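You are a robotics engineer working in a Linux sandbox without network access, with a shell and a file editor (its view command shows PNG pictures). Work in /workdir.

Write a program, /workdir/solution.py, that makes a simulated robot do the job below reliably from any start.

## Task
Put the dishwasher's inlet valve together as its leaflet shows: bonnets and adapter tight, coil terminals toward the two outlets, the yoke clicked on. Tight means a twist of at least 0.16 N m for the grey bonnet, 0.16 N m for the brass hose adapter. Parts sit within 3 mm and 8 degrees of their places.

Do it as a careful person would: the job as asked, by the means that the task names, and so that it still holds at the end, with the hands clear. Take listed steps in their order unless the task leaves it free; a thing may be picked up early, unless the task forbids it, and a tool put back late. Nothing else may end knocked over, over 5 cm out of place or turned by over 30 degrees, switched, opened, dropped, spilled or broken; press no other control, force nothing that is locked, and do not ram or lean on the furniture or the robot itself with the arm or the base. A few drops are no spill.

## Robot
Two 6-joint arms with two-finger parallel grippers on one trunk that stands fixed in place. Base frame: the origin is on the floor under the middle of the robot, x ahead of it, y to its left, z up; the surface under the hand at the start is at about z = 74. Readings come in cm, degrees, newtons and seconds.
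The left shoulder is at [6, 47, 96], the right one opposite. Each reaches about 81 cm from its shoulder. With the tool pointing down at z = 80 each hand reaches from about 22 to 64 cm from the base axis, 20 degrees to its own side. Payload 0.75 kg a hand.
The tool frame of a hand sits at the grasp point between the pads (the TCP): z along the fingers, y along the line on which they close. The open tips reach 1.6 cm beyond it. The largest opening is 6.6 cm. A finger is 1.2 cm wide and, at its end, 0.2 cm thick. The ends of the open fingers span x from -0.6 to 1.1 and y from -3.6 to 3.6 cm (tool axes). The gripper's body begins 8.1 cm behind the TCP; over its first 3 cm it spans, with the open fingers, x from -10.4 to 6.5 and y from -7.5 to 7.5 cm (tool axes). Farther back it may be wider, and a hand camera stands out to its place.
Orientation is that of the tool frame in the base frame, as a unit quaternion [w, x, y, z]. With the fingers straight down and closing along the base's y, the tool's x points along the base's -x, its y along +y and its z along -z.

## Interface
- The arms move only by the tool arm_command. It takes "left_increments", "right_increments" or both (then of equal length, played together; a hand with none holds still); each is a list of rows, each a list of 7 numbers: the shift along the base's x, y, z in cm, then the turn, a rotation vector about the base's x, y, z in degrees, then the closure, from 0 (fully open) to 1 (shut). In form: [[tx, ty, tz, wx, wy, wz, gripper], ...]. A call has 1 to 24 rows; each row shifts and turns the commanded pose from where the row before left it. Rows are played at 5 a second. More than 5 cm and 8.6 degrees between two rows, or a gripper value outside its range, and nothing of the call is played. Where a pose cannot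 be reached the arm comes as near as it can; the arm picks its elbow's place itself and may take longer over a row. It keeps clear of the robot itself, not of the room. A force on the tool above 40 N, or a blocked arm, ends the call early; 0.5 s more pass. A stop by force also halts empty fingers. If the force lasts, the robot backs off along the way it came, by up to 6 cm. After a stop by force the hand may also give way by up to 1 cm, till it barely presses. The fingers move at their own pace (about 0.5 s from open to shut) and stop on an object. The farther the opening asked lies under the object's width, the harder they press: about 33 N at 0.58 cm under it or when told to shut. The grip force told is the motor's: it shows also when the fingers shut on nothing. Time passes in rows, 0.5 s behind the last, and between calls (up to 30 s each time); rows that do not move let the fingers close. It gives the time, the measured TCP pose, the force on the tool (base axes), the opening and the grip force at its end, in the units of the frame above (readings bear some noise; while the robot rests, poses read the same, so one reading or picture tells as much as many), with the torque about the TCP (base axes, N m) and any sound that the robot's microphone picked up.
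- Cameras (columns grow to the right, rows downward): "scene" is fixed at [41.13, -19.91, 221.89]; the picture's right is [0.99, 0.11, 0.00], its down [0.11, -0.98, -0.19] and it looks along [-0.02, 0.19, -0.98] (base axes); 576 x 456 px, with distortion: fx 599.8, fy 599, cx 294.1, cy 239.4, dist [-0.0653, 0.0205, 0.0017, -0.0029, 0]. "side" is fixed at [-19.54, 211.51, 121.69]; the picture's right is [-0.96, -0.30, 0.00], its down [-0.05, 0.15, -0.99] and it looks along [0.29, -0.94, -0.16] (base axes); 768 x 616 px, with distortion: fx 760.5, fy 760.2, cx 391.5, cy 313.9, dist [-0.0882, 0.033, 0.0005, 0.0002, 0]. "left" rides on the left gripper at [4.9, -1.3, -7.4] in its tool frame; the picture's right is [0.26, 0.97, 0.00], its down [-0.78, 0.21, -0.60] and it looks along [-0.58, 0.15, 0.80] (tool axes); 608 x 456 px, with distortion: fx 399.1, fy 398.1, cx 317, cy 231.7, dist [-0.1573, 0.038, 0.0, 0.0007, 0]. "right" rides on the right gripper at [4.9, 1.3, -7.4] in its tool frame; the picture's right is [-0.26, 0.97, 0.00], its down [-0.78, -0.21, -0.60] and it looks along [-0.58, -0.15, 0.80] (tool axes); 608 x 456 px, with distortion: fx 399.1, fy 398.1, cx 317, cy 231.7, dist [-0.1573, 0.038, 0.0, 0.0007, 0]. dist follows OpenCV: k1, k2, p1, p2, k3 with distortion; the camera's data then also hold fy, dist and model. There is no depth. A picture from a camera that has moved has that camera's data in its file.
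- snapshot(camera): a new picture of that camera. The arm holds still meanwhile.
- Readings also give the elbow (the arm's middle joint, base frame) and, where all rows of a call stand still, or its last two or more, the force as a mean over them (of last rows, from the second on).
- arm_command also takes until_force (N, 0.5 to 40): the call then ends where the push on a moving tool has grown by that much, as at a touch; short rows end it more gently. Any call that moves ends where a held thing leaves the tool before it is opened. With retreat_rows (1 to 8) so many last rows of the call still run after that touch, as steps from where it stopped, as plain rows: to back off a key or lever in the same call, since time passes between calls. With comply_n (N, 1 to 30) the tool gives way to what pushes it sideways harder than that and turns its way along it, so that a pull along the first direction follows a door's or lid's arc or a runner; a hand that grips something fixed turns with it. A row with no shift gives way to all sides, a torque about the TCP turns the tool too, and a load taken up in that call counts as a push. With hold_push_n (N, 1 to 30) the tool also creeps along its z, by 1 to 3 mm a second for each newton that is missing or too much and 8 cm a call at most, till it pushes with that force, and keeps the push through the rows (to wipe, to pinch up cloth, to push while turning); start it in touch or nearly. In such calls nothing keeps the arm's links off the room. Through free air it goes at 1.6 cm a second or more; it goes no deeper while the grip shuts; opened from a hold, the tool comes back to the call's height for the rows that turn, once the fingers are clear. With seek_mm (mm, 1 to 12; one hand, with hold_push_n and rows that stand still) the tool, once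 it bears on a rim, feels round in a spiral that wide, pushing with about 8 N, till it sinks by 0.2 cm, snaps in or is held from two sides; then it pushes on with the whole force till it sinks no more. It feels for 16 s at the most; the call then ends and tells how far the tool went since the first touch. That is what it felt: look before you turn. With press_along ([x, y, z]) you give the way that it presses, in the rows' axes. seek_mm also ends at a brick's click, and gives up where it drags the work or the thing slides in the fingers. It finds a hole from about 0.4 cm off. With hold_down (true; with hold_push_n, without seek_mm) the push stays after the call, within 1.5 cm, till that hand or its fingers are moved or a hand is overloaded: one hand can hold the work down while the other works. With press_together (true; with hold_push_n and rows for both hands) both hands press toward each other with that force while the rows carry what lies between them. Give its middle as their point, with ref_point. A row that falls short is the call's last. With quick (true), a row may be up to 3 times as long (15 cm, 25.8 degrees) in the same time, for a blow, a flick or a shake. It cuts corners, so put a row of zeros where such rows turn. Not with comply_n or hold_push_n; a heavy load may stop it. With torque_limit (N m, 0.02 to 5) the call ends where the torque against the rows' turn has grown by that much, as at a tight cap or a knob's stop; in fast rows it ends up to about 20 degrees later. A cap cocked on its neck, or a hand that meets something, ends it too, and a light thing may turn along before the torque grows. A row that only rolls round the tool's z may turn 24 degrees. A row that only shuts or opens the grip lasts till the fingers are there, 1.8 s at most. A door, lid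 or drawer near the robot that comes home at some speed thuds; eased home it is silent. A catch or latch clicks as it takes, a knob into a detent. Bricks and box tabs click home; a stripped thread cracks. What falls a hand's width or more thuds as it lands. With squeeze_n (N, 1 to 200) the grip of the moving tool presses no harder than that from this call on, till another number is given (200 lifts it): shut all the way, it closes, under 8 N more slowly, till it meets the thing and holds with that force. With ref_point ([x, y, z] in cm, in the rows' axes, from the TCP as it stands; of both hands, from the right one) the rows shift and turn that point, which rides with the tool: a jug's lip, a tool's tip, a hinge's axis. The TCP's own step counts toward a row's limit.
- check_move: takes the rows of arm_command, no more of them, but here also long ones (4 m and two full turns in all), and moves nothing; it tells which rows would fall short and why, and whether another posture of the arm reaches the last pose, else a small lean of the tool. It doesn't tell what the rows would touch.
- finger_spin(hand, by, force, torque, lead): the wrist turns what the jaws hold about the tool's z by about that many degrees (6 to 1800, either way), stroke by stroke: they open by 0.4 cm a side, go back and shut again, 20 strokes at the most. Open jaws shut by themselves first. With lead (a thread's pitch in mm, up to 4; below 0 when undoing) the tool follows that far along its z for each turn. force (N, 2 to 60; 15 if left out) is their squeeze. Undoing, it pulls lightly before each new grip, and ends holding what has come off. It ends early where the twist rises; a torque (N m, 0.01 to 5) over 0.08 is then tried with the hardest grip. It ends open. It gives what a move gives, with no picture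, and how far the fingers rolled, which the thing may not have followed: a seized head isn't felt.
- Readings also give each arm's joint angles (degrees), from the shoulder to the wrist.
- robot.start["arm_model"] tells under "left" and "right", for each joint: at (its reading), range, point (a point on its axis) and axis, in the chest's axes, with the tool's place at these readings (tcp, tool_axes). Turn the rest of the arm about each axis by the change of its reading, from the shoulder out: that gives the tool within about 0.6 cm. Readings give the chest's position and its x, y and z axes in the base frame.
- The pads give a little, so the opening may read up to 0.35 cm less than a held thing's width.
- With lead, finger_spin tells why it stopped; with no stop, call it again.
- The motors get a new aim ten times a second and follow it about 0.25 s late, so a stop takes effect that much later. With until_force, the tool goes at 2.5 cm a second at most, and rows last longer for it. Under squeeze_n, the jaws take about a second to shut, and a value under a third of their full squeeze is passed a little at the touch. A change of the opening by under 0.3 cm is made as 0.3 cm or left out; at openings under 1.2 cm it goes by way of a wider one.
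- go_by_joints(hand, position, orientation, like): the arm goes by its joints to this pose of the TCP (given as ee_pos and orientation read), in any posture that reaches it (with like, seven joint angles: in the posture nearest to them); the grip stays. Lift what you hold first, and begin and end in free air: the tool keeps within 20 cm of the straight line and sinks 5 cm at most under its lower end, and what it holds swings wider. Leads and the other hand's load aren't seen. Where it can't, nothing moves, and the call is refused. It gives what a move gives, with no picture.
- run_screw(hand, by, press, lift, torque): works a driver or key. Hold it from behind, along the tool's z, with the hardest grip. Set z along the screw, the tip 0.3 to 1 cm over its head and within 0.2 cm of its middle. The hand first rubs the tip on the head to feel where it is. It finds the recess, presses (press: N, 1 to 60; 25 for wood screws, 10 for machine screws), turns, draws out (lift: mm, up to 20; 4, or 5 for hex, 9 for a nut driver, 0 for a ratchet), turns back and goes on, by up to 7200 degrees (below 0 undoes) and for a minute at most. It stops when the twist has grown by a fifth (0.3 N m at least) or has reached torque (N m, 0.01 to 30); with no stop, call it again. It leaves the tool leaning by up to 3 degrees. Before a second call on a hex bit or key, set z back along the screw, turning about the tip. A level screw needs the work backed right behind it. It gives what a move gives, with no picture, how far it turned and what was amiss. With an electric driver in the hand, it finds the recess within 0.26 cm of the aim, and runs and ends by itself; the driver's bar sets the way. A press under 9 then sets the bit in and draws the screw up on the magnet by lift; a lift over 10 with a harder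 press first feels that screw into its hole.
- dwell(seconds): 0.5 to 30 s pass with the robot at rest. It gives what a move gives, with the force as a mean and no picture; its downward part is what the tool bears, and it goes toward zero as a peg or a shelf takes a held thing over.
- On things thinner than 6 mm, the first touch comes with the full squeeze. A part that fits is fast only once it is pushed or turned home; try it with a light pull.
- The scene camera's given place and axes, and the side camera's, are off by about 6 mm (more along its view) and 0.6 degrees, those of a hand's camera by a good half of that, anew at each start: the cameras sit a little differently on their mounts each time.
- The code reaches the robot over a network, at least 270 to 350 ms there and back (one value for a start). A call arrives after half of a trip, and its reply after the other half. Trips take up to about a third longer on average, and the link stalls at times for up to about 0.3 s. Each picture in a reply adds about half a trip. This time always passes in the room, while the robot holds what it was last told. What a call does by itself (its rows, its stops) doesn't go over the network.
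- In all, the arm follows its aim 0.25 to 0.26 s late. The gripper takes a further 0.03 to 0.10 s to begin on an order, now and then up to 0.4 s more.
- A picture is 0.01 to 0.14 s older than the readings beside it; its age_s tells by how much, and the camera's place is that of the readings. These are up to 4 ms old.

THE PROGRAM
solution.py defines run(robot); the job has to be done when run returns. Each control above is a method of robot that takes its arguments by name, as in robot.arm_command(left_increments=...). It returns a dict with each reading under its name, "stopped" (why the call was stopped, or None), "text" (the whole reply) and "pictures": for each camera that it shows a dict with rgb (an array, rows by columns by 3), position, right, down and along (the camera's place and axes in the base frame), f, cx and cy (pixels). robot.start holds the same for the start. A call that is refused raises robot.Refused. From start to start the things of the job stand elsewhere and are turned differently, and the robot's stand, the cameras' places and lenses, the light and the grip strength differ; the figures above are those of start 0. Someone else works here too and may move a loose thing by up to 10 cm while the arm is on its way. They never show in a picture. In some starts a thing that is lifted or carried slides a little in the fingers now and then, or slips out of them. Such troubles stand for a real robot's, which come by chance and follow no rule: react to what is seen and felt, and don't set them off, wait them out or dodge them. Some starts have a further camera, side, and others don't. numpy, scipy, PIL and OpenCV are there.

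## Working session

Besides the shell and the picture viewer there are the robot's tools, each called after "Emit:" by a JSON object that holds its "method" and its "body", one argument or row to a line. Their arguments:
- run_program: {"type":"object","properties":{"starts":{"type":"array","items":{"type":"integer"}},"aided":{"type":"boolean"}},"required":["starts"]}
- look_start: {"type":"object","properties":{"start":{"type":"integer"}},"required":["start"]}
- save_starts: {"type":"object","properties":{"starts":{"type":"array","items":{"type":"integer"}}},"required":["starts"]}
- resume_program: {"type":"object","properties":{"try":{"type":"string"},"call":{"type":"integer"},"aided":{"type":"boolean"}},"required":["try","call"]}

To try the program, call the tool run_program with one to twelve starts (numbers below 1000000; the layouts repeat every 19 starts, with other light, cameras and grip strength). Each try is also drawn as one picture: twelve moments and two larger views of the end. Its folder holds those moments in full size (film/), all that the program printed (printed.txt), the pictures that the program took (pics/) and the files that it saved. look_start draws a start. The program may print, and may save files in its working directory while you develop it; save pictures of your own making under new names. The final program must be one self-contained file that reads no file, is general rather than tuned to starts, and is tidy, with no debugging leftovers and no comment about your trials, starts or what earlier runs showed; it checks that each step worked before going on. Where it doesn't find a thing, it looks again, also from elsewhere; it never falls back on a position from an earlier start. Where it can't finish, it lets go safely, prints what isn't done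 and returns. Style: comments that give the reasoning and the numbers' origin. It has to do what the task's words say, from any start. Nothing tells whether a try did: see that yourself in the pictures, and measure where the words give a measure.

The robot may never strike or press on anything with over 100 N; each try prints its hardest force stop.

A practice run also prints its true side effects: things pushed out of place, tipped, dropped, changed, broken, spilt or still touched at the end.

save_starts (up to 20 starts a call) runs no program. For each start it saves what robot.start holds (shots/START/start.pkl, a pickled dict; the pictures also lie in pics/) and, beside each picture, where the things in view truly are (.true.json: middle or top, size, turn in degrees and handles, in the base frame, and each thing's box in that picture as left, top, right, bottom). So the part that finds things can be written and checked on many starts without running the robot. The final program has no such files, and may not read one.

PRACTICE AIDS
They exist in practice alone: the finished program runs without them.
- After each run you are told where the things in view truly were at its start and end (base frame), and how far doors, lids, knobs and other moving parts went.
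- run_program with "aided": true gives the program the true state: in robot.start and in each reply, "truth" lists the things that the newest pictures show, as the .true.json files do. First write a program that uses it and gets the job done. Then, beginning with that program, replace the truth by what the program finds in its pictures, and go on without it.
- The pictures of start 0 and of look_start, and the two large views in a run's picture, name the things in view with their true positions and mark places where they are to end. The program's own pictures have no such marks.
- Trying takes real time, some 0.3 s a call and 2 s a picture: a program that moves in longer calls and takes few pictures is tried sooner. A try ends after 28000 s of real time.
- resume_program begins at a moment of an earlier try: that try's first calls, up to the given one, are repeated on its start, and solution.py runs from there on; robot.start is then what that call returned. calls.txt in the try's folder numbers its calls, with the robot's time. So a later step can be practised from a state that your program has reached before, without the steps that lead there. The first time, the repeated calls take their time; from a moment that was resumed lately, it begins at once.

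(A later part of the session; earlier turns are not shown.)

```bash
cd /workdir; cat src/g_bench.py src/h_find.py
```

```text
# ----------------------------------------------------------------------------
# What stands on the bench, and keeping track of it
# ----------------------------------------------------------------------------
TABLE = 74.0
PLATFORM = (18.5, 84.5)  # x of its front and z of its top, each with the arm's own margin of 1.3 cm
DOWN = turn(180 * Y)
ANY_LEAFLET = (leaflet_shape(200), shift(54, 0, TABLE))  # it stands behind the parts, at the edge of the reach


class Thing(Link):
    def __init__(self, belief, kind):
        super().__init__(belief, None, shift(40, 5, TABLE), np.zeros(6))
        self.kind, self.shape, self.lost = kind, kind.shape, True

    def put(self, place, doubt):
        """Declares the thing to be resting on the table, within about `doubt` cm of a place."""
        self.reset(None, place, self.rest_sigma(doubt, place))
        self.lost = False

    def rest_sigma(self, doubt, place):
        spins = not self.kind.round or abs(place[2, 2]) < 0.9
        level = (0.01, 0.1, 0.1) if self.kind is BODY else (0.025, 0.4, 0.4)
        return np.array([doubt, doubt, *level, min(doubt * 40 / self.kind.size, 8) if spins else 0.1])

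    def slack(self):
        """How it is apt to stray unnoticed, in its parent's axes: in the hand, in the valve or on the table."""
        if isinstance(self.parent, Tool):
            return np.array([0.06, 0.01, 0.1, 0.5, 2.5, 0.5])
        if self.parent:
            return np.array([0.04, 0.04, 0.1, 1, 1, 0.1 if self.kind.round else 2])
        return self.rest_sigma(0.1, self.local)

    @property
    def pivot(self):
        return PAD if isinstance(self.parent, Tool) else apply(self.local, self.kind.middle)

    @property
    def middle(self):
        return apply(self.pose, self.kind.middle)


class Shot:
    """A picture with the readings that go with it, so that it can be used again once the arm is known better."""

    def __init__(self, arm):
        self.arm, self.picture = arm, arm.snapshot()
        self.joints, self.width = arm.joints, arm.width

    def chain(self):
        """The camera's chain as it stood then; with this, a shot can serve the filter as a reference."""
        tool = self.arm.tool
        now, tool.joints = tool.joints, self.joints
        result = self.arm.camera.chain()
        tool.joints = now
        return result

    @property
    def camera(self):
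        return self.arm.tool.frames(self.joints)[-1] @ self.arm.camera.local

    def pixels(self, points):
        return self.picture.project(apply(inv(self.camera), points))

    def on_level(self, pixel, z):
        camera = self.camera
        ray = camera[:3, :3] @ self.picture.rays(pixel)
        return camera[:3, 3] + ray * (z - camera[2, 3]) / ray[2]

    def in_front(self, solids):
        """The fingers and other solids (shape, place), in the camera's frame."""
        back = inv(self.camera)
        return [(finger_shape(round(self.width, 1)), inv(self.arm.camera.local))] + [
            (shape, back @ place) for shape, place in solids]

    def faces(self, points):
        """Which points are near enough, and seen steeply enough, for things there to be made out."""
        camera = self.camera
        rays = points - camera[:3, 3]
        distance = np.linalg.norm(rays, axis=-1)
        return (distance < 45) & (-rays[..., 2] > 0.6 * distance) & (rays @ camera[:3, 2] > 0.6 * distance)

    def sees(self, points, solids=(), margin=3):
        """Which points are in the picture and not hidden."""
        local = apply(inv(self.camera), points)
        seen = (local[..., 2] > 1) & self.picture.inside(self.picture.project(local), margin)
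        for shape, place in self.in_front(solids):
            seen[seen] = ~shape.hides(inv(place)[:3, 3], apply(inv(place), local[seen]))
        return seen


class Bench:
    def __init__(self, robot):
        self.belief = Belief()
        self.arms = {name: Arm(robot, name, self.belief) for name in SHOULDERS}
        # In the order of searching: what is plain to see comes first and is then masked.
        self.things = [Thing(self.belief, kind) for kind in (
            BODY, ORANGE_COIL, BLUE_COIL, ADAPTER, STRAINER, RESTRICTOR, DIAPHRAGM, DIAPHRAGM, BLOCK, YOKE,
            BONNET, BONNET, PLUNGER, PLUNGER)]
        self.body = self.things[0]
        self.leaflets = []  # (shape, place)

    @property
    def present(self):
        return [thing for thing in self.things if not thing.lost and not (thing.parent is self.body and self.body.lost)]

    @property
    def carrier(self):
        return next((arm for arm in self.arms.values() if arm.held), None)

    def nearest_arm(self, point):
        return min(self.arms.values(), key=lambda arm: norm(arm.shoulder - point))

    def solids(self, thing=None):
        """Shapes and places of all that may hide a thing."""
        return [(other.shape, other.pose) for other in self.present if other is not thing]

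    def measure(self, shot, thing, slack):
        """Matches a thing near its expected place, allowing it to have strayed by `slack` (sigmas in its parent)."""
        place = self.belief.relation(thing, shot)[0]
        cov = 2 * self.belief.spread(thing, shot) + thing.in_own_axes(slack) + reading_noise(place)
        return match(shot.picture, thing.shape, place, cov, shot.in_front(self.solids(thing)))

    def check(self, shot, thing):
        """Corrects a thing's place by a picture. True if it is there, False if it isn't, None if it can't be told."""
        slack = strayed = thing.slack()
        seen = self.measure(shot, thing, slack)
        if seen.in_view < 0.2:
            return None
        # What is in the hand can't be mistaken for anything else, so it is sought farther afield.
        for factor in (5, 14) if thing is shot.arm.held else (5,):
            if seen.support < 0.62:
                wider = self.measure(shot, thing, factor * slack)
                if wider.support > seen.support + 0.12:
                    seen, strayed = wider, 0.6 * factor * slack
        if seen.support < 0.38:
            return None if seen.in_view < 0.45 else False
        if self.belief.surprise(thing, shot, seen.place, seen.information) > 3.5:
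            thing.loosen(2 * strayed)
        self.belief.update(thing, shot, seen.place, seen.information)
        return True

    def look(self, arm, *focus):
        """Takes a picture and corrects the places of some things by it; each has to be about where it should."""
        shot = Shot(arm)
        for thing in focus:
            if not thing.lost and self.check(shot, thing) is False:
                thing.lost = True
                raise Trouble(f"the {thing.kind.name} isn't where it should be")

    def frontier(self, points):
        """How far each point is from the robot's own platform and from the leaflets, or from where they may stand."""
        platform = np.linalg.norm((points[:, ::2] - PLATFORM).clip(min=0), axis=1)
        return np.min([platform, *(shape.distance(apply(inv(place), points))
                                   for shape, place in self.leaflets or [ANY_LEAFLET])], 0)

    def gap(self, points, ignore=()):
        """The least distance of some points from the leaflet and the things."""
        least = self.frontier(points).min()
        for thing in self.present:
            if thing not in ignore:
                local = apply(inv(thing.pose), points)
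                local = local[np.linalg.norm(local, axis=1) < thing.kind.size + 3]
                if len(local):
                    least = min(least, thing.shape.distance(local).min())
        return least

    def clearance(self, tool, width, held=None):
        """The least distance of a hand, and of what it holds, from the table, the leaflet and the things."""
        points = hand_points(round(float(width), 1))
        if held is not None:
            points = np.r_[points, apply(held.local, held.kind.points[::3])]
        points = apply(tool, points)
        return min(points[:, 2].min() - TABLE, self.gap(points, [held]))

    def route(self, arm, goal):
        """Corners of a path, in joint angles, over whatever stands between a hand and a pose; None if there is none."""
        start, last = arm.pose, arm.tool.joints_for(goal)
        if joint_room(last) < 0:
            return None
        ends = [(tool[:3, 3], self.clearance(tool, arm.width, arm.held)) for tool in (start, goal)]
        for rise, inward in ((0, 0), (1.5, 0), (3, 0), (5, 0), (5, 2), (8, 0), (8, 3), (12, 4), (17, 6), (12, 12)):
            # Drawing the hand in keeps it within reach and off the leaflet.
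            over = [pose(rise * Z - inward * toward(heading(tool[:3, 3] - arm.shoulder))) @ tool
                    for tool in (start, goal)]
            corners = [arm.joints, *np.clip(arm.tool.joints_for(np.array(over)), JOINT_LOW, JOINT_HIGH), last]
            tools = (arm.tool.frames(joints)[-1] for joints in arm.paced(corners, 1.5))
            # 2 cm covers the sag of the arm; near its ends a path needn't be clearer than they are.
            if all(self.clearance(tool, arm.width, arm.held)
                   >= min(2.0, *(gap - 0.2 + 0.3 * norm(tool[:2, 3] - end[:2]) for end, gap in ends)) for tool in tools):
                return corners
        return None

    def travel(self, arm, goal):
        corners = self.route(arm, goal)
        if corners is None:
            raise NoWay(f"the {arm.name} arm has no clear way")
        arm.follow(arm.paced(corners, 2.2 if arm.held else 3.2))
        # What the arm's model misses changes with its posture.
        arm.tool.base.loosen((0.01, 0.01, 0.01, 0.02, 0.02, 0.02))

    def face(self, arm, point, distance=18.0, earlier=()):
        """Takes a hand's camera to where it looks down on a point, if it can from another side than `earlier`.

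        Returns the direction in which the camera then stands from the point.
        """
        spot = apply(arm.camera.local, distance * unit((0, -0.2, 1)))  # in the picture, just above the fingers
        outward = pose(point) @ turn(heading(point - arm.shoulder) * Z)
        tools = np.array([outward @ turn(-tilt * Y) @ DOWN @ turn(roll * Z) @ pose(-spot)
                          for tilt in (-15, 0, 15, 30, 45) for roll in range(0, 360, 30)])
        joints = arm.tool.joints_for(tools)
        sides = ((tools @ arm.camera.local)[:, :3, 3] - point) / distance
        costs = 0.1 * np.abs(joints - arm.joints).sum(1) + 200 * (0.85 - sides[:, 2]).clip(min=0)
        costs += sum(100 * (0.7 - np.linalg.norm(sides - side, axis=1)).clip(min=0) for side in earlier)
        for index, in cheapest(np.where(joint_room(joints) > 3, costs, np.inf)):
            if self.clearance(tools[index], arm.width, arm.held) > 2 and self.route(arm, tools[index]):
                self.travel(arm, tools[index])
                return sides[index]
        raise NoWay(f"the {arm.name} hand has nowhere to look from")

    def park(self, busy=None):
        """Sends the arms, but for a busy one, to their own sides."""
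        for arm in self.arms.values():
            if arm is not busy and norm((arm.pose - parking(arm))[:3, 3]) > 6:
                self.travel(arm, parking(arm))


def parking(arm):
    return pose(arm.shoulder * (0, 1.07, 0) + (32, 0, 102)) @ DOWN


# ----------------------------------------------------------------------------
# Finding things
# ----------------------------------------------------------------------------
CELL = 0.25
PLAN = np.moveaxis(np.mgrid[17:80:CELL, -38:48:CELL, TABLE:TABLE + 1], 0, -1)[:, :, 0]  # what the hands can reach


def covered(picture, solids):
    """Which pixels some solids cover; they are given as (shape, place in the camera's frame)."""
    mask = np.zeros(picture.rgb.shape[:2], np.uint8)
    for shape, place in solids:
        for hull in shape.hulls:
            local = apply(place, hull)
            local = local[local[:, 2] > 0.7 * np.linalg.norm(local[:, :2], axis=1)]
            if len(local):
                cv2.fillConvexPoly(mask, cv2.convexHull(picture.project(local).astype(np.int32)), 1)
    return mask


def grown(mask, pixels):
    return cv2.dilate(mask, np.ones((2 * pixels + 1,) * 2)) > 0


def leaflet_place(shots):
    """The middle of the leaflet's foot line, which is a long step from the grey table to white card; or None."""
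    steps, counts = np.zeros((2, *PLAN.shape[:2]), np.float32)
    for shot in shots:
        seen = shot.sees(PLAN)
        level = np.log(shot.picture.sample(cv2.blur(shot.picture.rgb, (3, 3)).min(2), shot.pixels(PLAN)) + 5.0)
        both = seen[4:] & seen[:-4]
        steps[2:-2] += both * np.clip((level[4:] - level[:-4]) / 0.3, -1, 1)
        counts[2:-2] += both
    steps /= np.maximum(counts, 1)
    best, place = 0.5, None
    for yaw in np.arange(-30, 30.1, 1.0):
        along = np.arange(-LEAFLET_WIDTH / 2, LEAFLET_WIDTH / 2, CELL)[:, None] * toward(yaw + 90)[:2] / CELL
        line = np.zeros((len(along) + 1,) * 2, np.float32)
        line[tuple(np.round(along + len(along) // 2).astype(int).T)] = 1 / len(along)
        scores = cv2.filter2D(steps, -1, line, borderType=cv2.BORDER_CONSTANT)
        if scores.max() > best:
            # The white face begins about 6 mm behind the card's lower edge.
            best, place = scores.max(), pose(PLAN.reshape(-1, 3)[scores.argmax()], rot(yaw * Z)) @ shift(-0.6)
    return place


class Search:
    """The search for one lost thing in one picture."""

    def __init__(self, bench, shot, thing):
        self.shot, self.picture, self.kind = shot, shot.picture, thing.kind
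        self.others = shot.in_front(bench.solids() + bench.leaflets)
        self.riders = [(other.shape, other.local) for other in bench.things if other.parent is thing]
        self.free = ~grown(covered(self.picture, self.others), 5)
        self.painted = self.picture.painted(self.kind.colour) & self.free
        self.edges = self.picture.any_edge * self.free
        self.askew = np.sqrt(bench.belief.spread(shot, None).diagonal()[3:].max())  # how far the camera may be off

    def in_front(self, place):
        return self.others + [(shape, place @ local) for shape, local in self.riders]

    def spots(self):
        """Where there are edges in the thing's colour with plain table around them, as (how clearly, point)."""
        points = PLAN + 1.5 * Z
        pixels = self.shot.pixels(points)
        seen = self.shot.faces(points) & self.picture.inside(pixels)
        own, others = (self.picture.sample(self.edges * mask, pixels) * seen / np.float32(255)
                       for mask in (self.painted, ~self.painted))
        scale = min(self.kind.radius, 0.8 * self.kind.size) / CELL
        blobs = cv2.GaussianBlur(own, (0, 0), 0.55 * scale) - cv2.GaussianBlur(own + others / 2, (0, 0), 1.5 * scale)
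        peaks = seen & (blobs > 0.06) & (blobs == cv2.dilate(blobs, np.ones((2 * int(scale) + 1,) * 2)))
        return list(zip(blobs[peaks], points[peaks]))

    def guesses(self, spot):
        """Places near a spot where the outline fits well: the best of each rest, and the best in other turns."""
        shot, kind, back = self.shot, self.kind, inv(self.shot.camera)
        per_cm, pixel = self.picture.focal[0] / norm(apply(back, spot)), shot.pixels(spot)
        stride = int(kind.radius * per_cm / 35) + 1
        reach = int((1.0 + 0.3 * kind.radius) * per_cm / stride)
        found = {}
        for number, (rest, _) in enumerate(kind.rests):
            height = apply(rest, kind.middle)[2]
            for yaw in np.arange(0, 360 / len(kind.spins) if abs(rest[2, 2]) > 0.99 else 360, 7.5):
                stance = shift(z=-height) @ turn(yaw * Z) @ rest
                place = back @ pose(shot.on_level(pixel, TABLE + height)) @ stance
                _, _, pixels, normals, weights = self.picture.outline(kind.shape, place, self.in_front(place))
                if len(pixels) < 12:
                    continue
                scores = self.picture.best_shifts(pixels, normals, weights, reach, stride)
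                moved = (np.array(np.unravel_index(scores.argmax(), scores.shape))[::-1] - reach) * stride
                if scores.max() > found.get((number, yaw // 90), (0,))[0]:
                    found[number, yaw // 90] = (scores.max(), number,
                                                pose(shot.on_level(pixel + moved, TABLE + height)) @ stance)
        ranked = sorted(found.values(), key=lambda guess: -guess[0])
        return [place for rank, (score, number, place) in enumerate(ranked) if score > ranked[0][0] - 0.15
                and sum(other[1] == number for other in ranked[:rank]) < 1 + 2 * (number == 0 or rank < 3)]

    def fit(self, place):
        axes = adjoint(inv(place) @ pose(apply(place, self.kind.middle)))
        sigma = np.array([0.15, 0.15, 0, 0, 0, 4]) + self.askew * np.array([0.05, 0.05, 0.3, 1, 1, 0])
        place = inv(self.shot.camera) @ place
        return match(self.picture, self.kind.shape, place, axes @ np.diag(sigma ** 2) @ axes.T, self.in_front(place))

    def rate(self, place):
        """How well a place is borne out (0 to 1), and by how many points of the outline.

        The outline has to lie on edges, hold the thing's colour and have plain table around it.
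        """
        seen = self.fit(place)
        mask = covered(self.picture, [(self.kind.shape, seen.place)])
        around = self.free & grown(mask, 12) & ~grown(mask, 4)
        colour = np.sum(self.painted & (mask > 0)) / (mask.sum() + 1)
        clutter = self.edges[around].sum() / 255 / (around.sum() + 1)
        return seen.support * min(colour / 0.5, 1) - max(clutter - 0.3, 0), seen.points


def likeliest(guesses, searches):
    """The guess that some pictures bear out best: (mean rating, lowest rating, place)."""
    best = (-np.inf, 0, 0, None)
    for place in guesses:
        ratings, points = np.transpose([search.rate(place) for search in searches])
        # Each point on an edge speaks for a guess and each one off against it; a slight edge to the upright one.
        evidence = np.sum((ratings - 0.4) * points) + (place[2, 2] > 0.9) * 0.04 * points.sum()
        if evidence > best[0]:
            best = (evidence, np.average(ratings, weights=points + 1), ratings.min(), place)
    return best[1:]


class Finder:
    def __init__(self, bench):
        self.bench = bench
        self.sides = []  # (point, direction) of the views so far

    def shoot(self, point, distance, arm=None):
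        """A picture of a point, from another side than the last ones."""
        arm = arm or self.bench.carrier or self.bench.nearest_arm(point)
        self.bench.park(busy=arm)
        earlier = [side for other, side in self.sides[-12:] if norm(other - point) < 6]
        self.sides.append((point, self.bench.face(arm, point, distance, earlier)))
        return Shot(arm)

    def sweep(self, start, distance):
        """Yields pictures till all that the hands can reach has been in view, working outward from a point."""
        cells = PLAN[20:-30:12, 28:-16:12].reshape(-1, 3) + Z
        while len(cells):
            first = np.linalg.norm(cells - start, axis=1).argmin()
            target = cells[np.linalg.norm(cells - cells[first], axis=1) < 0.4 * distance].mean(0)
            cells = np.delete(cells, first, 0)
            try:
                shot = self.shoot(target, distance)
            except NoWay:
                continue
            near = np.linalg.norm(cells - shot.camera[:3, 3], axis=1) < 1.35 * distance
            cells = cells[~(near & shot.sees(cells, margin=25) & shot.sees(cells + 2 * Z) & shot.sees(cells - Z))]
            yield shot

    def candidates(self, thing, shots, witnesses=()):
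        """Yields (guesses, the searches that bear the best of them out, that one) for the spots in some pictures."""
        searches = [Search(self.bench, shot, thing) for shot in [*shots, *witnesses]]
        spots = [(clarity, spot, search) for search in searches[:len(shots)] for clarity, spot in search.spots()]
        for _, spot, search in sorted(spots, key=lambda row: -row[0])[:8 + 2 * len(shots)]:
            guesses = search.guesses(spot)
            rating, _, place = likeliest(guesses, [search])
            if rating > 0.42:
                # Pictures agree on a place only once the arms are calibrated.
                points = apply(place, thing.kind.points[::4])
                panel = [search] + [other for other in searches if other is not search and search.askew < 1
                                    and other.shot.faces(points).all()
                                    and other.shot.sees(points, self.bench.solids()).mean() > 0.9][:3]
                rating, _, place = likeliest(guesses, panel)
                if rating > 0.42:
                    yield guesses, panel, place

    def find(self, thing, shots, witnesses=()):
        """Finds a lost thing in some pictures and makes sure of it by a close look. True if that worked."""
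        for guesses, panel, place in self.candidates(thing, shots, witnesses):
            middle = apply(place, thing.kind.middle)
            try:
                close = Search(self.bench, self.shoot(middle, 15 + thing.kind.radius), thing)
            except NoWay:
                continue
            rating, _, place = likeliest(guesses + close.guesses(middle), [*panel, close])
            if rating > 0.47 and close.rate(place)[0] > 0.38:
                thing.put(place, 1.0)
                for search in (close, panel[0]):
                    seen = search.fit(place)
                    self.bench.belief.update(thing, search.shot, seen.place, seen.information)
                return True
        return False

    def search(self, thing):
        """Looks for a lost thing: where it was, then farther and farther around, then all over from closer by."""
        for distance in (27, 20):
            shots = []
            for shot in self.sweep(thing.middle, distance):
                if self.find(thing, [shot], shots[-3:]):
                    return True
                shots = [*shots[-3:], shot]
        return False

    def calibrate(self, body):
        """Views the body from all sides with each hand, which gives the arms' errors. Returns the pictures."""
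        bench, belief, prior, sightings, shots = self.bench, self.bench.belief, self.bench.belief.cov.copy(), [], []
        for arm, distance in itertools.product(bench.arms.values(), (27, 25, 23, 21, 20, 19, 18)):
            shot = self.shoot(body.middle, distance, arm)
            if not any(other.arm is arm for other in shots):
                # The fingers tell how the camera sits on the hand.
                seen = match(shot.picture, finger_shape(shot.width), inv(arm.camera.local),
                             belief.spread(arm.tool, arm.camera))
                sightings.append((arm.tool, arm.camera, seen.place, seen.information))
                belief.update(*sightings[-1])
            shots.append(shot)
            seen = bench.measure(shot, body, np.zeros(6))
            if seen.support > 0.55:
                sightings.append((body, shot, seen.place, seen.information))
                belief.update(*sightings[-1])
        # The first updates were linearised far from the truth, so all are made again from where they ended.
        for _ in range(3):
            belief.cov = prior.copy()
            for sighting in sightings:
                belief.update(*sighting)
        if len(sightings) < len(shots) or max(belief.surprise(*sighting) for sighting in sightings) > 6:
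            raise Trouble("the views of the valve body don't agree")
        return shots

    def survey(self):
        """Finds the body, calibrates the arms on it, and finds the leaflet and the parts."""
        bench, body = self.bench, self.bench.body
        for arm in bench.arms.values():
            arm.go_by_joints(parking(arm))
        shots = list(self.sweep(np.array([30, 40, TABLE]), 30))
        place = next((search.shot.camera @ search.fit(place).place
                      for _, (search,), place in self.candidates(body, shots) if search.rate(place)[0] > 0.55), None)
        if place is None:
            raise Trouble("the valve body is nowhere to be seen")
        body.put(shift(*place[:2, 3], TABLE) @ turn(heading(place[:3, 0]) * Z), 5.0)
        shots += self.calibrate(body)
        place = leaflet_place(shots)
        if place is None:
            raise Trouble("the leaflet is nowhere to be seen")
        # The next bench's leaflet stands to the right of this one, a little farther back.
        bench.leaflets = [(leaflet_shape(LEAFLET_WIDTH), place),
                          (leaflet_shape(60), pose(place[:3, 3] + (2, -30 - LEAFLET_WIDTH / 2, 0)))]
        for thing in bench.things:
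            if thing.lost:
                self.find(thing, shots)
```

```bash
cd /workdir; cat src/b_vision.py src/c_belief.py
```

```text
# ----------------------------------------------------------------------------
# Edge models, and how they are matched to a picture
# ----------------------------------------------------------------------------
class Shape:
    """Sampled edges of a thing, with the solids that hide them."""

    SKIN = 0.03  # solids are shrunk by this much, so that they don't hide their own edges

    def __init__(self, spacing=0.25):
        self.spacing = spacing
        self.creases = []  # point, tangent, weight
        self.walls = []    # point on the axis, axis, radius, slope, weight
        self.tubes = []    # foot, axis, length, bore radius, outer radius
        self.blocks = []   # rows of (outward normal, offset)
        self.hulls = []    # points that span each solid

    def _count(self, length, least):
        return max(least, int(length / self.spacing + 0.5))

    def ring(self, radius, z, at=np.eye(4), weight=1.0):
        count = self._count(2 * np.pi * radius, 12)
        for a in np.arange(count) * 360 / count:
            out = toward(a)
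            self.creases.append(np.r_[apply(at, radius * out + z * Z), at[:3, :3] @ np.cross(Z, out), weight])

    def line(self, a, b, at=np.eye(4), weight=1.0):
        a, b = apply(at, [a, b])
        count = self._count(norm(b - a) / 1.5, 2)
        for s in (np.arange(count) + 0.5) / count:
            self.creases.append(np.r_[a + s * (b - a), unit(b - a), weight])

    def wall(self, r0, z0, r1, z1, at=np.eye(4), weight=1.0):
        """A cone or cylinder, of which the two outlines are seen."""
        count = self._count(z1 - z0, 2)
        for s in (np.arange(count) + 0.5) / count:
            self.walls.append(np.r_[apply(at, (z0 + s * (z1 - z0)) * Z), at[:3, 2],
                                    r0 + s * (r1 - r0), (r1 - r0) / (z1 - z0), weight])

    def tube(self, bore, radius, z0, z1, at=np.eye(4)):
        self.tubes.append(np.r_[apply(at, (z0 + self.SKIN) * Z), at[:3, 2], z1 - z0 - 2 * self.SKIN,
                                bore + self.SKIN if bore else 0.0, radius - self.SKIN])
        self.hulls.append(apply(at, [radius * toward(a) + z * Z for a in range(0, 360, 30) for z in (z0, z1)]))

    def lathe(self, profile, bore=0.0, at=np.eye(4)):
        """A turned solid from rows of (radius, z, weight of the rim there), with a bore right through."""
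        for radius, z, weight in profile:
            if weight:
                self.ring(radius, z, at, weight)
        for (r0, z0, _), (r1, z1, _) in zip(profile, profile[1:]):
            if z1 - z0 > 0.25 and r0 == r1:
                self.wall(r0, z0, r1, z1, at)
            if z1 - z0 > 2 * self.SKIN:
                self.tube(bore, min(r0, r1), z0, z1, at)

    def block(self, low, high):
        self.frustum(*((low[0], high[0], low[1], high[1], z) for z in (low[2], high[2])))

    def frustum(self, near, far):
        """A solid between two level rectangles, each given as (x0, x1, y0, y1, z)."""
        corners = np.array([[(r[i], r[j], r[4]) for i, j in ((0, 2), (1, 2), (1, 3), (0, 3))] for r in (near, far)])
        faces = [*corners[:, :3], *([corners[0, i - 1], corners[0, i], corners[1, i]] for i in range(4))]
        rows = []
        for a, b, c in faces:
            normal = unit(np.cross(b - a, c - a))
            normal *= np.sign(normal @ (a - corners.mean((0, 1))))
            rows.append(np.r_[normal, normal @ a - self.SKIN])
        self.blocks.append(np.array(rows))
        # Points all over it, since the corners of a large one may lie outside a picture.
        grid = np.linspace(corners[0], corners[1], 9)
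        grid = np.linspace(grid[:, :2], grid[:, :1:-1], 9)
        self.hulls.append(np.linspace(grid[:, :, 0], grid[:, :, 1], 5).reshape(-1, 3))

    def frame(self, low, high, z, at=np.eye(4), weight=1.0, corner=0.0):
        """The four sides of a level rectangle."""
        for y in (low[1], high[1]):
            self.line((low[0] + corner, y, z), (high[0] - corner, y, z), at, weight)
        for x in (low[0], high[0]):
            self.line((x, low[1] + corner, z), (x, high[1] - corner, z), at, weight)

    def box(self, low, high, weight=1.0, corner=0.0, foot=True):
        """A box; a rounded edge is drawn where its bulge lies, 0.3 radii inside the sharp one."""
        low, high = np.add(low, 0.3 * corner), np.subtract(high, 0.3 * corner)
        self.block(low, high)
        for z in (low[2], high[2])[0 if foot else 1:]:
            self.frame(low, high, z, weight=weight, corner=corner)
        for x in (low[0], high[0]):
            for y in (low[1], high[1]):
                self.line((x, y, low[2] + corner), (x, y, high[2] - corner), weight=weight)

    def done(self):
        self.creases = np.reshape(self.creases, (-1, 7))
        self.walls = np.reshape(self.walls, (-1, 9))
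        self.tubes = np.reshape(self.tubes, (-1, 9))
        self.blocks = np.reshape(self.blocks, (-1, 6, 4))
        return self

    def edges(self, eye):
        """Points, tangents and weights of all edges, for an eye given in the shape's frame."""
        centre, axis, (radius, slope, weight) = self.walls[:, :3], self.walls[:, 3:6], self.walls[:, 6:].T
        height = np.sum((eye - centre) * axis, 1)
        out = eye - centre - height[:, None] * axis
        distance = np.linalg.norm(out, axis=1) + 1e-9
        out /= distance[:, None]
        cos = (radius + slope * height) / distance
        sin = np.sqrt(np.clip(1 - cos ** 2, 0, 1))
        rows = [self.creases]
        for side in (-1, 1):
            spoke = cos[:, None] * out + side * sin[:, None] * np.cross(axis, out)
            rows.append(np.c_[centre + radius[:, None] * spoke, axis + slope[:, None] * spoke, weight * (sin > 0)])
        rows = np.concatenate(rows)
        return rows[:, :3], rows[:, 3:6], rows[:, 6]

    def distance(self, points):
        """How far each point is from the solids (below 0: within one)."""
        result = np.full(len(points), np.inf)
        if len(self.tubes):
            axis, (length, bore, radius) = self.tubes[:, 3:6], self.tubes[:, 6:].T
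            out = points[:, None] - self.tubes[:, :3]
            z = np.sum(out * axis, 2)
            r = np.sqrt(np.maximum(np.sum(out * out, 2) - z * z, 0))
            gaps = np.stack([np.maximum(r - radius, np.where(bore > 0, bore - r, -np.inf)),
                             np.maximum(-z, z - length)], -1)
            result = self._beyond(gaps)
        if len(self.blocks):
            gaps = np.einsum("pk,bfk->pbf", points, self.blocks[..., :3]) - self.blocks[..., 3]
            result = np.minimum(result, self._beyond(gaps))
        return result - self.SKIN

    @staticmethod
    def _beyond(gaps):
        return (np.linalg.norm(gaps.clip(min=0), axis=2) + gaps.max(2).clip(max=0)).min(1)

    def hides(self, eye, points):
        """Which of the points lie behind or within one of the solids."""
        rays = points - eye
        hidden = np.zeros(len(points), bool)
        if len(self.tubes):
            axis, (length, bore, radius) = self.tubes[:, 3:6], self.tubes[:, 6:].T
            start = eye - self.tubes[:, :3]
            z0, dz = np.sum(start * axis, 1), rays @ axis.T + 1e-9
            a = np.sum(rays ** 2, 1)[:, None] - dz ** 2 + 1e-9
            b = (rays @ start.T - z0 * dz) / a
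            c = b * b - (np.sum(start ** 2, 1) - z0 ** 2) / a
            outer, inner = (np.sqrt(np.maximum(c + r ** 2 / a, 0)) for r in (radius, bore))
            enter = np.maximum(np.maximum(np.minimum(-z0 / dz, (length - z0) / dz), -b - outer), 0)
            leave = np.minimum(np.minimum(np.maximum(-z0 / dz, (length - z0) / dz), outer - b), 1)
            hidden |= np.any((leave > enter + 1e-6) & ((enter < -b - inner) | (leave > inner - b)), 1)
        if len(self.blocks):
            normals = self.blocks[..., :3]
            speed = (rays @ normals.reshape(-1, 3).T).reshape(len(points), len(normals), 6) + 1e-9
            cut = (self.blocks[..., 3] - normals @ eye) / speed
            hidden |= np.any(np.where(speed > 0, cut, 1).min(2).clip(max=1)
                             > np.where(speed < 0, cut, 0).max(2).clip(min=0), 1)
        return hidden


class Picture:
    """A camera picture with its lens."""

    def __init__(self, data):
        self.rgb = np.ascontiguousarray(data["rgb"])
        self.height, self.width = self.rgb.shape[:2]
        self.focal = np.array([data["f"], data.get("fy", data["f"])])
        self.centre = np.array([data["cx"], data["cy"]])
        self.dist = np.array(data.get("dist", np.zeros(5)), float)
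        self.given = pose(data["position"], Rotation.from_matrix(
            np.c_[data["right"], data["down"], data["along"]]).as_matrix())

    @functools.lru_cache(maxsize=5)  # many pictures are kept, but few are worked on at a time
    def gradients(self):
        """Gradients to the right and downward in three planes, as multiples of the picture's grain."""
        # Brightness and two colour differences; shadows leave no edge in the latter, so they count more.
        mix = np.array([[0.33, 0.34, 0.33], [0.8, -0.8, 0.0], [0.4, 0.4, -0.8]], np.float32)
        planes = cv2.GaussianBlur(cv2.transform(self.rgb.astype(np.float32), mix), (0, 0), 0.7)
        planes[..., 1:] = cv2.GaussianBlur(planes[..., 1:], (0, 0), 0.7)
        du, dv = (cv2.Scharr(planes, -1, k, 1 - k, scale=1 / 32) for k in (1, 0))
        # Most of a picture is plain, so the median gradient measures the grain.
        grain = float(np.median(np.linalg.norm(du[::3, ::3], axis=2))) + 0.15
        return du / grain, dv / grain

    def project(self, points):
        """Pixels of points given in the camera's frame."""
        points = np.asarray(points, float)
        xy = np.clip(points[..., :2] / np.maximum(points[..., 2:], 0.1), -1.5, 1.5)
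        x, y = xy[..., 0], xy[..., 1]
        k1, k2, p1, p2, k3 = self.dist
        r2 = x * x + y * y
        scale = 1 + r2 * (k1 + r2 * (k2 + r2 * k3))
        return self.centre + self.focal * np.stack([x * scale + 2 * p1 * x * y + p2 * (r2 + 2 * x * x),
                                                    y * scale + 2 * p2 * x * y + p1 * (r2 + 2 * y * y)], -1)

    def rays(self, pixels):
        pixels = np.asarray(pixels, float)
        rays = np.concatenate([(pixels - self.centre) / self.focal, np.ones(pixels.shape[:-1] + (1,))], -1)
        for _ in range(10):
            rays[..., :2] += (pixels - self.project(rays)) / self.focal
        return rays

    def inside(self, pixels, margin=3):
        return np.all((pixels > margin) & (pixels < (self.width - 1 - margin, self.height - 1 - margin)), -1)

    @staticmethod
    def sample(image, pixels):
        return cv2.remap(image, pixels.astype(np.float32), None, cv2.INTER_LINEAR, borderMode=cv2.BORDER_REPLICATE)

    def strength(self, pixels, normals):
        """How strong an edge with the given normal is at each pixel (one row of pixels to a normal)."""
        along = normals[:, None, ::-1] * (1, -1)
        du, dv = (sum(self.sample(g, pixels + k * along) for k in (-1.2, 0, 1.2)) / 3 for g in self.gradients())
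        nu, nv = normals[:, None, :1], normals[:, None, 1:]
        across, askew = np.sum((du * nu + dv * nv) ** 2, 2), np.sum((du * nv - dv * nu) ** 2, 2)
        return np.sqrt(np.maximum(across - 2 * askew, 0))

    def nearest_edges(self, pixels, normals, reach):
        """For each pixel the offset along its normal to the likeliest edge, and that edge's quality (0 to 1)."""
        pitch = 0.5 if reach < 5 else 1.0
        offsets = np.arange(-reach - pitch, reach + 1.5 * pitch, pitch)
        s = self.strength(pixels[:, None] + offsets[:, None] * normals[:, None], normals)
        before, here, after = s[:, :-2], s[:, 1:-1], s[:, 2:]
        merit = ((here > before) & (here >= after)) * np.sqrt(np.clip(here - 2, 0, 30))
        merit *= np.exp(-(offsets[1:-1] / reach) ** 2)
        rows, best = np.arange(len(s)), merit.argmax(1)
        before, here, after = before[rows, best], here[rows, best], after[rows, best]
        fine = (after - before) / np.maximum(4 * here - 2 * before - 2 * after, 1e-6)
        return offsets[best + 1] + pitch * fine.clip(-1, 1), (merit[rows, best] > 0) * np.clip((here - 2) / 4, 0, 1)

    @functools.lru_cache(maxsize=8)
    def edge_maps(self):
        """For each of eight normal directions, how near to a clear edge of that direction each pixel is (0 to 255)."""
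        du, dv = self.gradients()
        uu, uv, vv = (np.sum(a * b, 2) for a, b in ((du, du), (du, dv), (dv, dv)))
        maps = []
        for angle in np.arange(8) * 22.5:
            c, s, _ = toward(angle)
            across = np.float32(c * c) * uu + np.float32(2 * c * s) * uv + np.float32(s * s) * vv
            level = np.sqrt(np.maximum(across - 5 * (uu + vv - across), 0))
            level = cv2.dilate(np.clip(level / 4 - 0.5, 0, 1), np.ones((3, 3)))
            maps.append((255 * cv2.GaussianBlur(level, (0, 0), 1.0)).astype(np.uint8))
        return np.array(maps)

    def any_edge(self):
        return self.edge_maps().max(0)

    def best_shifts(self, pixels, normals, weights, reach, stride=1):
        """The mean match of an outline for each shift of up to `reach` strides (rows, columns).

        With longer strides, the edges are thickened to suit.
        """
        pixels, span = np.round(pixels).astype(int), 2 * reach * stride + 1
        low, size = pixels.min(0), np.ptp(pixels, axis=0) + span
        crop = np.c_[np.eye(2), reach * stride - low]
        maps = [cv2.dilate(cv2.warpAffine(m, crop, tuple(size), flags=cv2.INTER_NEAREST), np.ones((2 * stride - 1,) * 2))
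                for m in self.edge_maps()]
        bins = np.round(np.arctan2(normals[:, 1], normals[:, 0]) * 8 / np.pi).astype(int) % 8
        total = np.zeros((2 * reach + 1,) * 2, np.float32)
        for (u, v), k, weight in zip(pixels - low, bins, weights):
            total += np.float32(weight) * maps[k][v:v + span:stride, u:u + span:stride]
        return total / (255 * weights.sum())

    def painted(self, colour):
        """Which pixels have a colour, given as ranges of hue, saturation and brightness (that of the table is 1)."""
        hsv = cv2.cvtColor(cv2.blur(self.rgb, (3, 3)).astype(np.float32), cv2.COLOR_RGB2HSV)
        hsv[..., 0] = (hsv[..., 0] + 30) % 360 - 30
        hsv[..., 2] /= np.median(hsv[:self.height // 2:4, ::4, 2])
        return cv2.inRange(hsv, *np.transpose(colour).astype(float)) > 0

    def outline(self, shape, place, others=()):
        """The visible edge points of a shape at `place` in the camera's frame.

        `others` lists (shape, place) of what may stand in front. Returns the points' indices, the points
        in the shape's frame, their pixels, their normals in the picture and their weights.
        """
        eye = inv(place)[:3, 3]
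        points, tangents, weights = shape.edges(eye)
        seen = apply(place, points)
        pixels = self.project(seen)
        keep = np.flatnonzero(self.inside(pixels) & (seen[:, 2] > 1) & (weights > 0))
        for other, other_place in [(shape, place), *others]:
            if len(keep):
                back = inv(other_place)
                keep = keep[~other.hides(back[:3, 3], apply(back, seen[keep]))]
        along = self.project(seen[keep] + 0.01 * tangents[keep] @ place[:3, :3].T) - pixels[keep]
        normals = along[:, ::-1] * (1, -1) / (np.linalg.norm(along, axis=1, keepdims=True) + 1e-9)
        return keep, points[keep], pixels[keep], normals, weights[keep]

    def slopes(self, place, points, normals):
        """Pixels moved along the normals for each cm and degree that the shape moves in its own frame."""
        seen = apply(place, points)
        base = self.project(seen)
        by_shift = np.stack([np.sum((self.project(seen + 0.01 * axis) - base) * normals, 1) * 100
                             for axis in place[:3, :3].T], 1)
        return np.c_[by_shift, np.radians(np.cross(points, by_shift))]


def robust(residuals, scale):
    """Tukey's weights."""
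    return np.clip(1 - (residuals / scale) ** 2, 0, 1) ** 2


def rough_match(picture, shape, place, cov, others):
    """The likeliest change of a place that is too vague for the nearest edges to be the right ones.

    The outline is slid about as a whole, for a few values of what else changes it most (as a rule its turn).
    """
    _, points, _, normals, _ = picture.outline(shape, place, others)
    middle = np.tile(points.mean(0), (2, 1))
    gain, slopes = picture.slopes(place, middle, np.eye(2)), picture.slopes(place, points, normals)
    scatter = gain @ cov @ gain.T + np.eye(2)
    by_shift = cov @ gain.T @ inv(scatter)
    remaining = cov - by_shift @ gain @ cov
    root = np.linalg.cholesky(remaining + 1e-8 * np.eye(6))
    _, sizes, modes = np.linalg.svd(slopes @ root, full_matrices=False)
    mode, count = root @ modes[0], min(int(1.2 * sizes[0] / np.sqrt(len(points))), 20)
    reach = int(min(3 * np.sqrt(scatter.diagonal().max()) + 2, 90))
    shifts = np.stack(np.meshgrid(*[np.arange(-reach, reach + 1)] * 2), -1)
    unlikely = np.sum(shifts @ inv(scatter) * shifts, 2)
    best = (-np.inf, np.zeros(6), np.zeros(2))
    for sigmas in np.arange(-count, count + 1) * 2.5 / (count + 0.5):
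        _, _, pixels, normals, weights = picture.outline(shape, place @ step(sigmas * mode), others)
        if len(pixels) < 8:
            continue
        merit = picture.best_shifts(pixels, normals, weights, reach) - 0.006 * (unlikely + sigmas ** 2)
        if merit.max() > best[0]:
            best = (merit.max(), sigmas * mode, shifts.reshape(-1, 2)[merit.argmax()])
    _, change, moved = best
    aim = picture.project(apply(place @ step(change), middle[0])) + moved
    for _ in range(3):
        change = change + by_shift @ (aim - picture.project(apply(place @ step(change), middle[0])))
    return change


def reading_noise(place):
    """Covariance that the unsteadiness of a camera's read pose (0.15 mm, 0.04 degrees) gives to a place seen."""
    carry = adjoint(inv(place))
    return carry @ np.diag(np.square([0.015] * 3 + [0.04] * 3)) @ carry.T


# place: in the camera's frame. support: the share of the visible outline that lies on edges.
# in_view: the visible share of the outline. points: how many of its points that is.
Match = collections.namedtuple("Match", "place information support in_view points")


def match(picture, shape, place, cov, others=()):
    """Fits a shape to a picture, from a first guess of its place in the camera's frame with covariance `cov`."""
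    eye = inv(place)[:3, 3]
    points, _, weights = shape.edges(eye)
    free = min(weights[~shape.hides(eye, points)].sum(), 150)  # of a large thing, a part is as good as all
    _, points, pixels, normals, weights = picture.outline(shape, place, others)
    if len(points) < 8:
        return Match(place, np.zeros((6, 6)), 0.0, 0.0, 0.0)
    slopes = picture.slopes(place, points, normals)
    doubt = np.sqrt(np.sum(slopes @ cov * slopes, 1))
    change = rough_match(picture, shape, place, cov, others) if doubt.max() > 2 else np.zeros(6)
    for reach in [r for r in (8, 6, 4.5, 3.5) if r < doubt.max()] + [2.5, 2, 2]:
        here = place @ step(change)
        _, points, pixels, normals, weights = picture.outline(shape, here, others)
        if len(points) < 8:
            return Match(place, np.zeros((6, 6)), 0.0, 0.0, 0.0)
        offsets, quality = picture.nearest_edges(pixels, normals, reach)
        slopes = picture.slopes(here, points, normals)
        wanted = offsets + slopes @ change
        for scale in (1.5, 1.0, 0.7, 0.6):
            # An edge is good to a third of the reach, or 0.7 pixels in the last rounds.
            trust = weights * quality * robust(wanted - slopes @ change, scale * reach) / (reach / 3) ** 2
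            information = slopes.T @ (slopes * trust[:, None])
            change = cov @ np.linalg.solve(np.eye(6) + information @ cov, slopes.T @ (trust * wanted))
    support = np.sum(weights * quality * robust(wanted - slopes @ change, 2.0)) / weights.sum()
    # Errors of the model and of shading are shared by neighbouring points: count them as 20 at the most.
    information *= min(1.0, 20 / max(support * weights.sum(), 1))
    information = np.linalg.solve(np.eye(6) + information @ reading_noise(place), information)
    return Match(place @ step(change), information, support, weights.sum() / max(free, 1e-6), weights.sum())


# ----------------------------------------------------------------------------
# One Kalman filter holds the errors of both arms and the poses of all things.
# Each picture thus calibrates the arm while it places the things in view.
# ----------------------------------------------------------------------------
class Belief:
    def __init__(self):
        self.links = []
        self.cov = np.zeros((0, 0))

    def add(self, link, sigma):
        """Makes room for a link's six unknowns and returns their place in the state."""
        self.links.append(link)
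        self.cov = np.pad(self.cov, (0, 6))
        self.cov[-6:, -6:] = np.diag(np.square(sigma))
        return slice(len(self.cov) - 6, len(self.cov))

    def relation(self, link, reference):
        """A link's pose in the reference's frame (None: the base frame), and its slopes by the state."""
        place, slopes = link.chain()
        if reference is not None:
            origin, origin_slopes = reference.chain()
            place = inv(origin) @ place
            slopes = slopes - adjoint(inv(place)) @ origin_slopes
        return place, slopes

    def spread(self, link, reference):
        slopes = self.relation(link, reference)[1]
        return slopes @ self.cov @ slopes.T

    def surprise(self, link, reference, measured, information):
        """By how many standard deviations a measured pose differs from the expected one."""
        place, slopes = self.relation(link, reference)
        error = six(inv(place) @ measured)
        weight = np.linalg.solve(np.eye(6) + information @ slopes @ self.cov @ slopes.T, information)
        return float(np.sqrt(abs(error @ weight @ error)))

    def update(self, link, reference, measured, information):
        place, slopes = self.relation(link, reference)
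        cross = self.cov @ slopes.T
        gain = cross @ np.linalg.solve(np.eye(6) + information @ slopes @ cross, information)
        change = gain @ six(inv(place) @ measured)
        self.cov -= gain @ cross.T
        self.cov = (self.cov + self.cov.T) / 2
        for each in self.links:
            each.correct(change[each.index])


class Link:
    """An uncertain pose, fixed to a parent link or (None) to the base frame."""

    def __init__(self, belief, parent, local, sigma):
        self.belief, self.parent, self.local = belief, parent, local
        self.index = belief.add(self, sigma)

    def correct(self, change):
        self.local = self.local @ step(change)

    def parent_chain(self):
        return self.parent.chain() if self.parent else (np.eye(4), np.zeros((6, len(self.belief.cov))))

    def chain(self):
        """The pose in the base frame, and how it moves in its own axes with each number of the state."""
        origin, slopes = self.parent_chain()
        slopes = adjoint(inv(self.local)) @ slopes
        slopes[:, self.index] += np.eye(6)
        return origin @ self.local, slopes

    @property
    def pose(self):
        return self.parent.pose @ self.local if self.parent else self.local

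    def attach(self, parent):
        """Hands the link over to another parent without moving it."""
        self.local, slopes = self.belief.relation(self, parent)
        self.parent = parent
        cov = self.belief.cov
        cov[self.index] = slopes @ cov
        cov[:, self.index] = cov @ slopes.T

    @property
    def pivot(self):
        """The point in the parent's frame about which the link is apt to turn."""
        return self.local[:3, 3]

    def in_own_axes(self, sigma, pivot=None):
        """The covariance of errors that are given along the parent's axes, about a pivot."""
        axes = adjoint(inv(self.local) @ pose(self.pivot if pivot is None else pivot))
        return axes @ np.diag(np.square(sigma)) @ axes.T

    def loosen(self, sigma, pivot=None):
        self.belief.cov[self.index, self.index] += self.in_own_axes(sigma, pivot)

    def reset(self, parent, local, sigma):
        self.parent, self.local = parent, local
        self.belief.cov[self.index] = self.belief.cov[:, self.index] = 0
        self.loosen(sigma)
```

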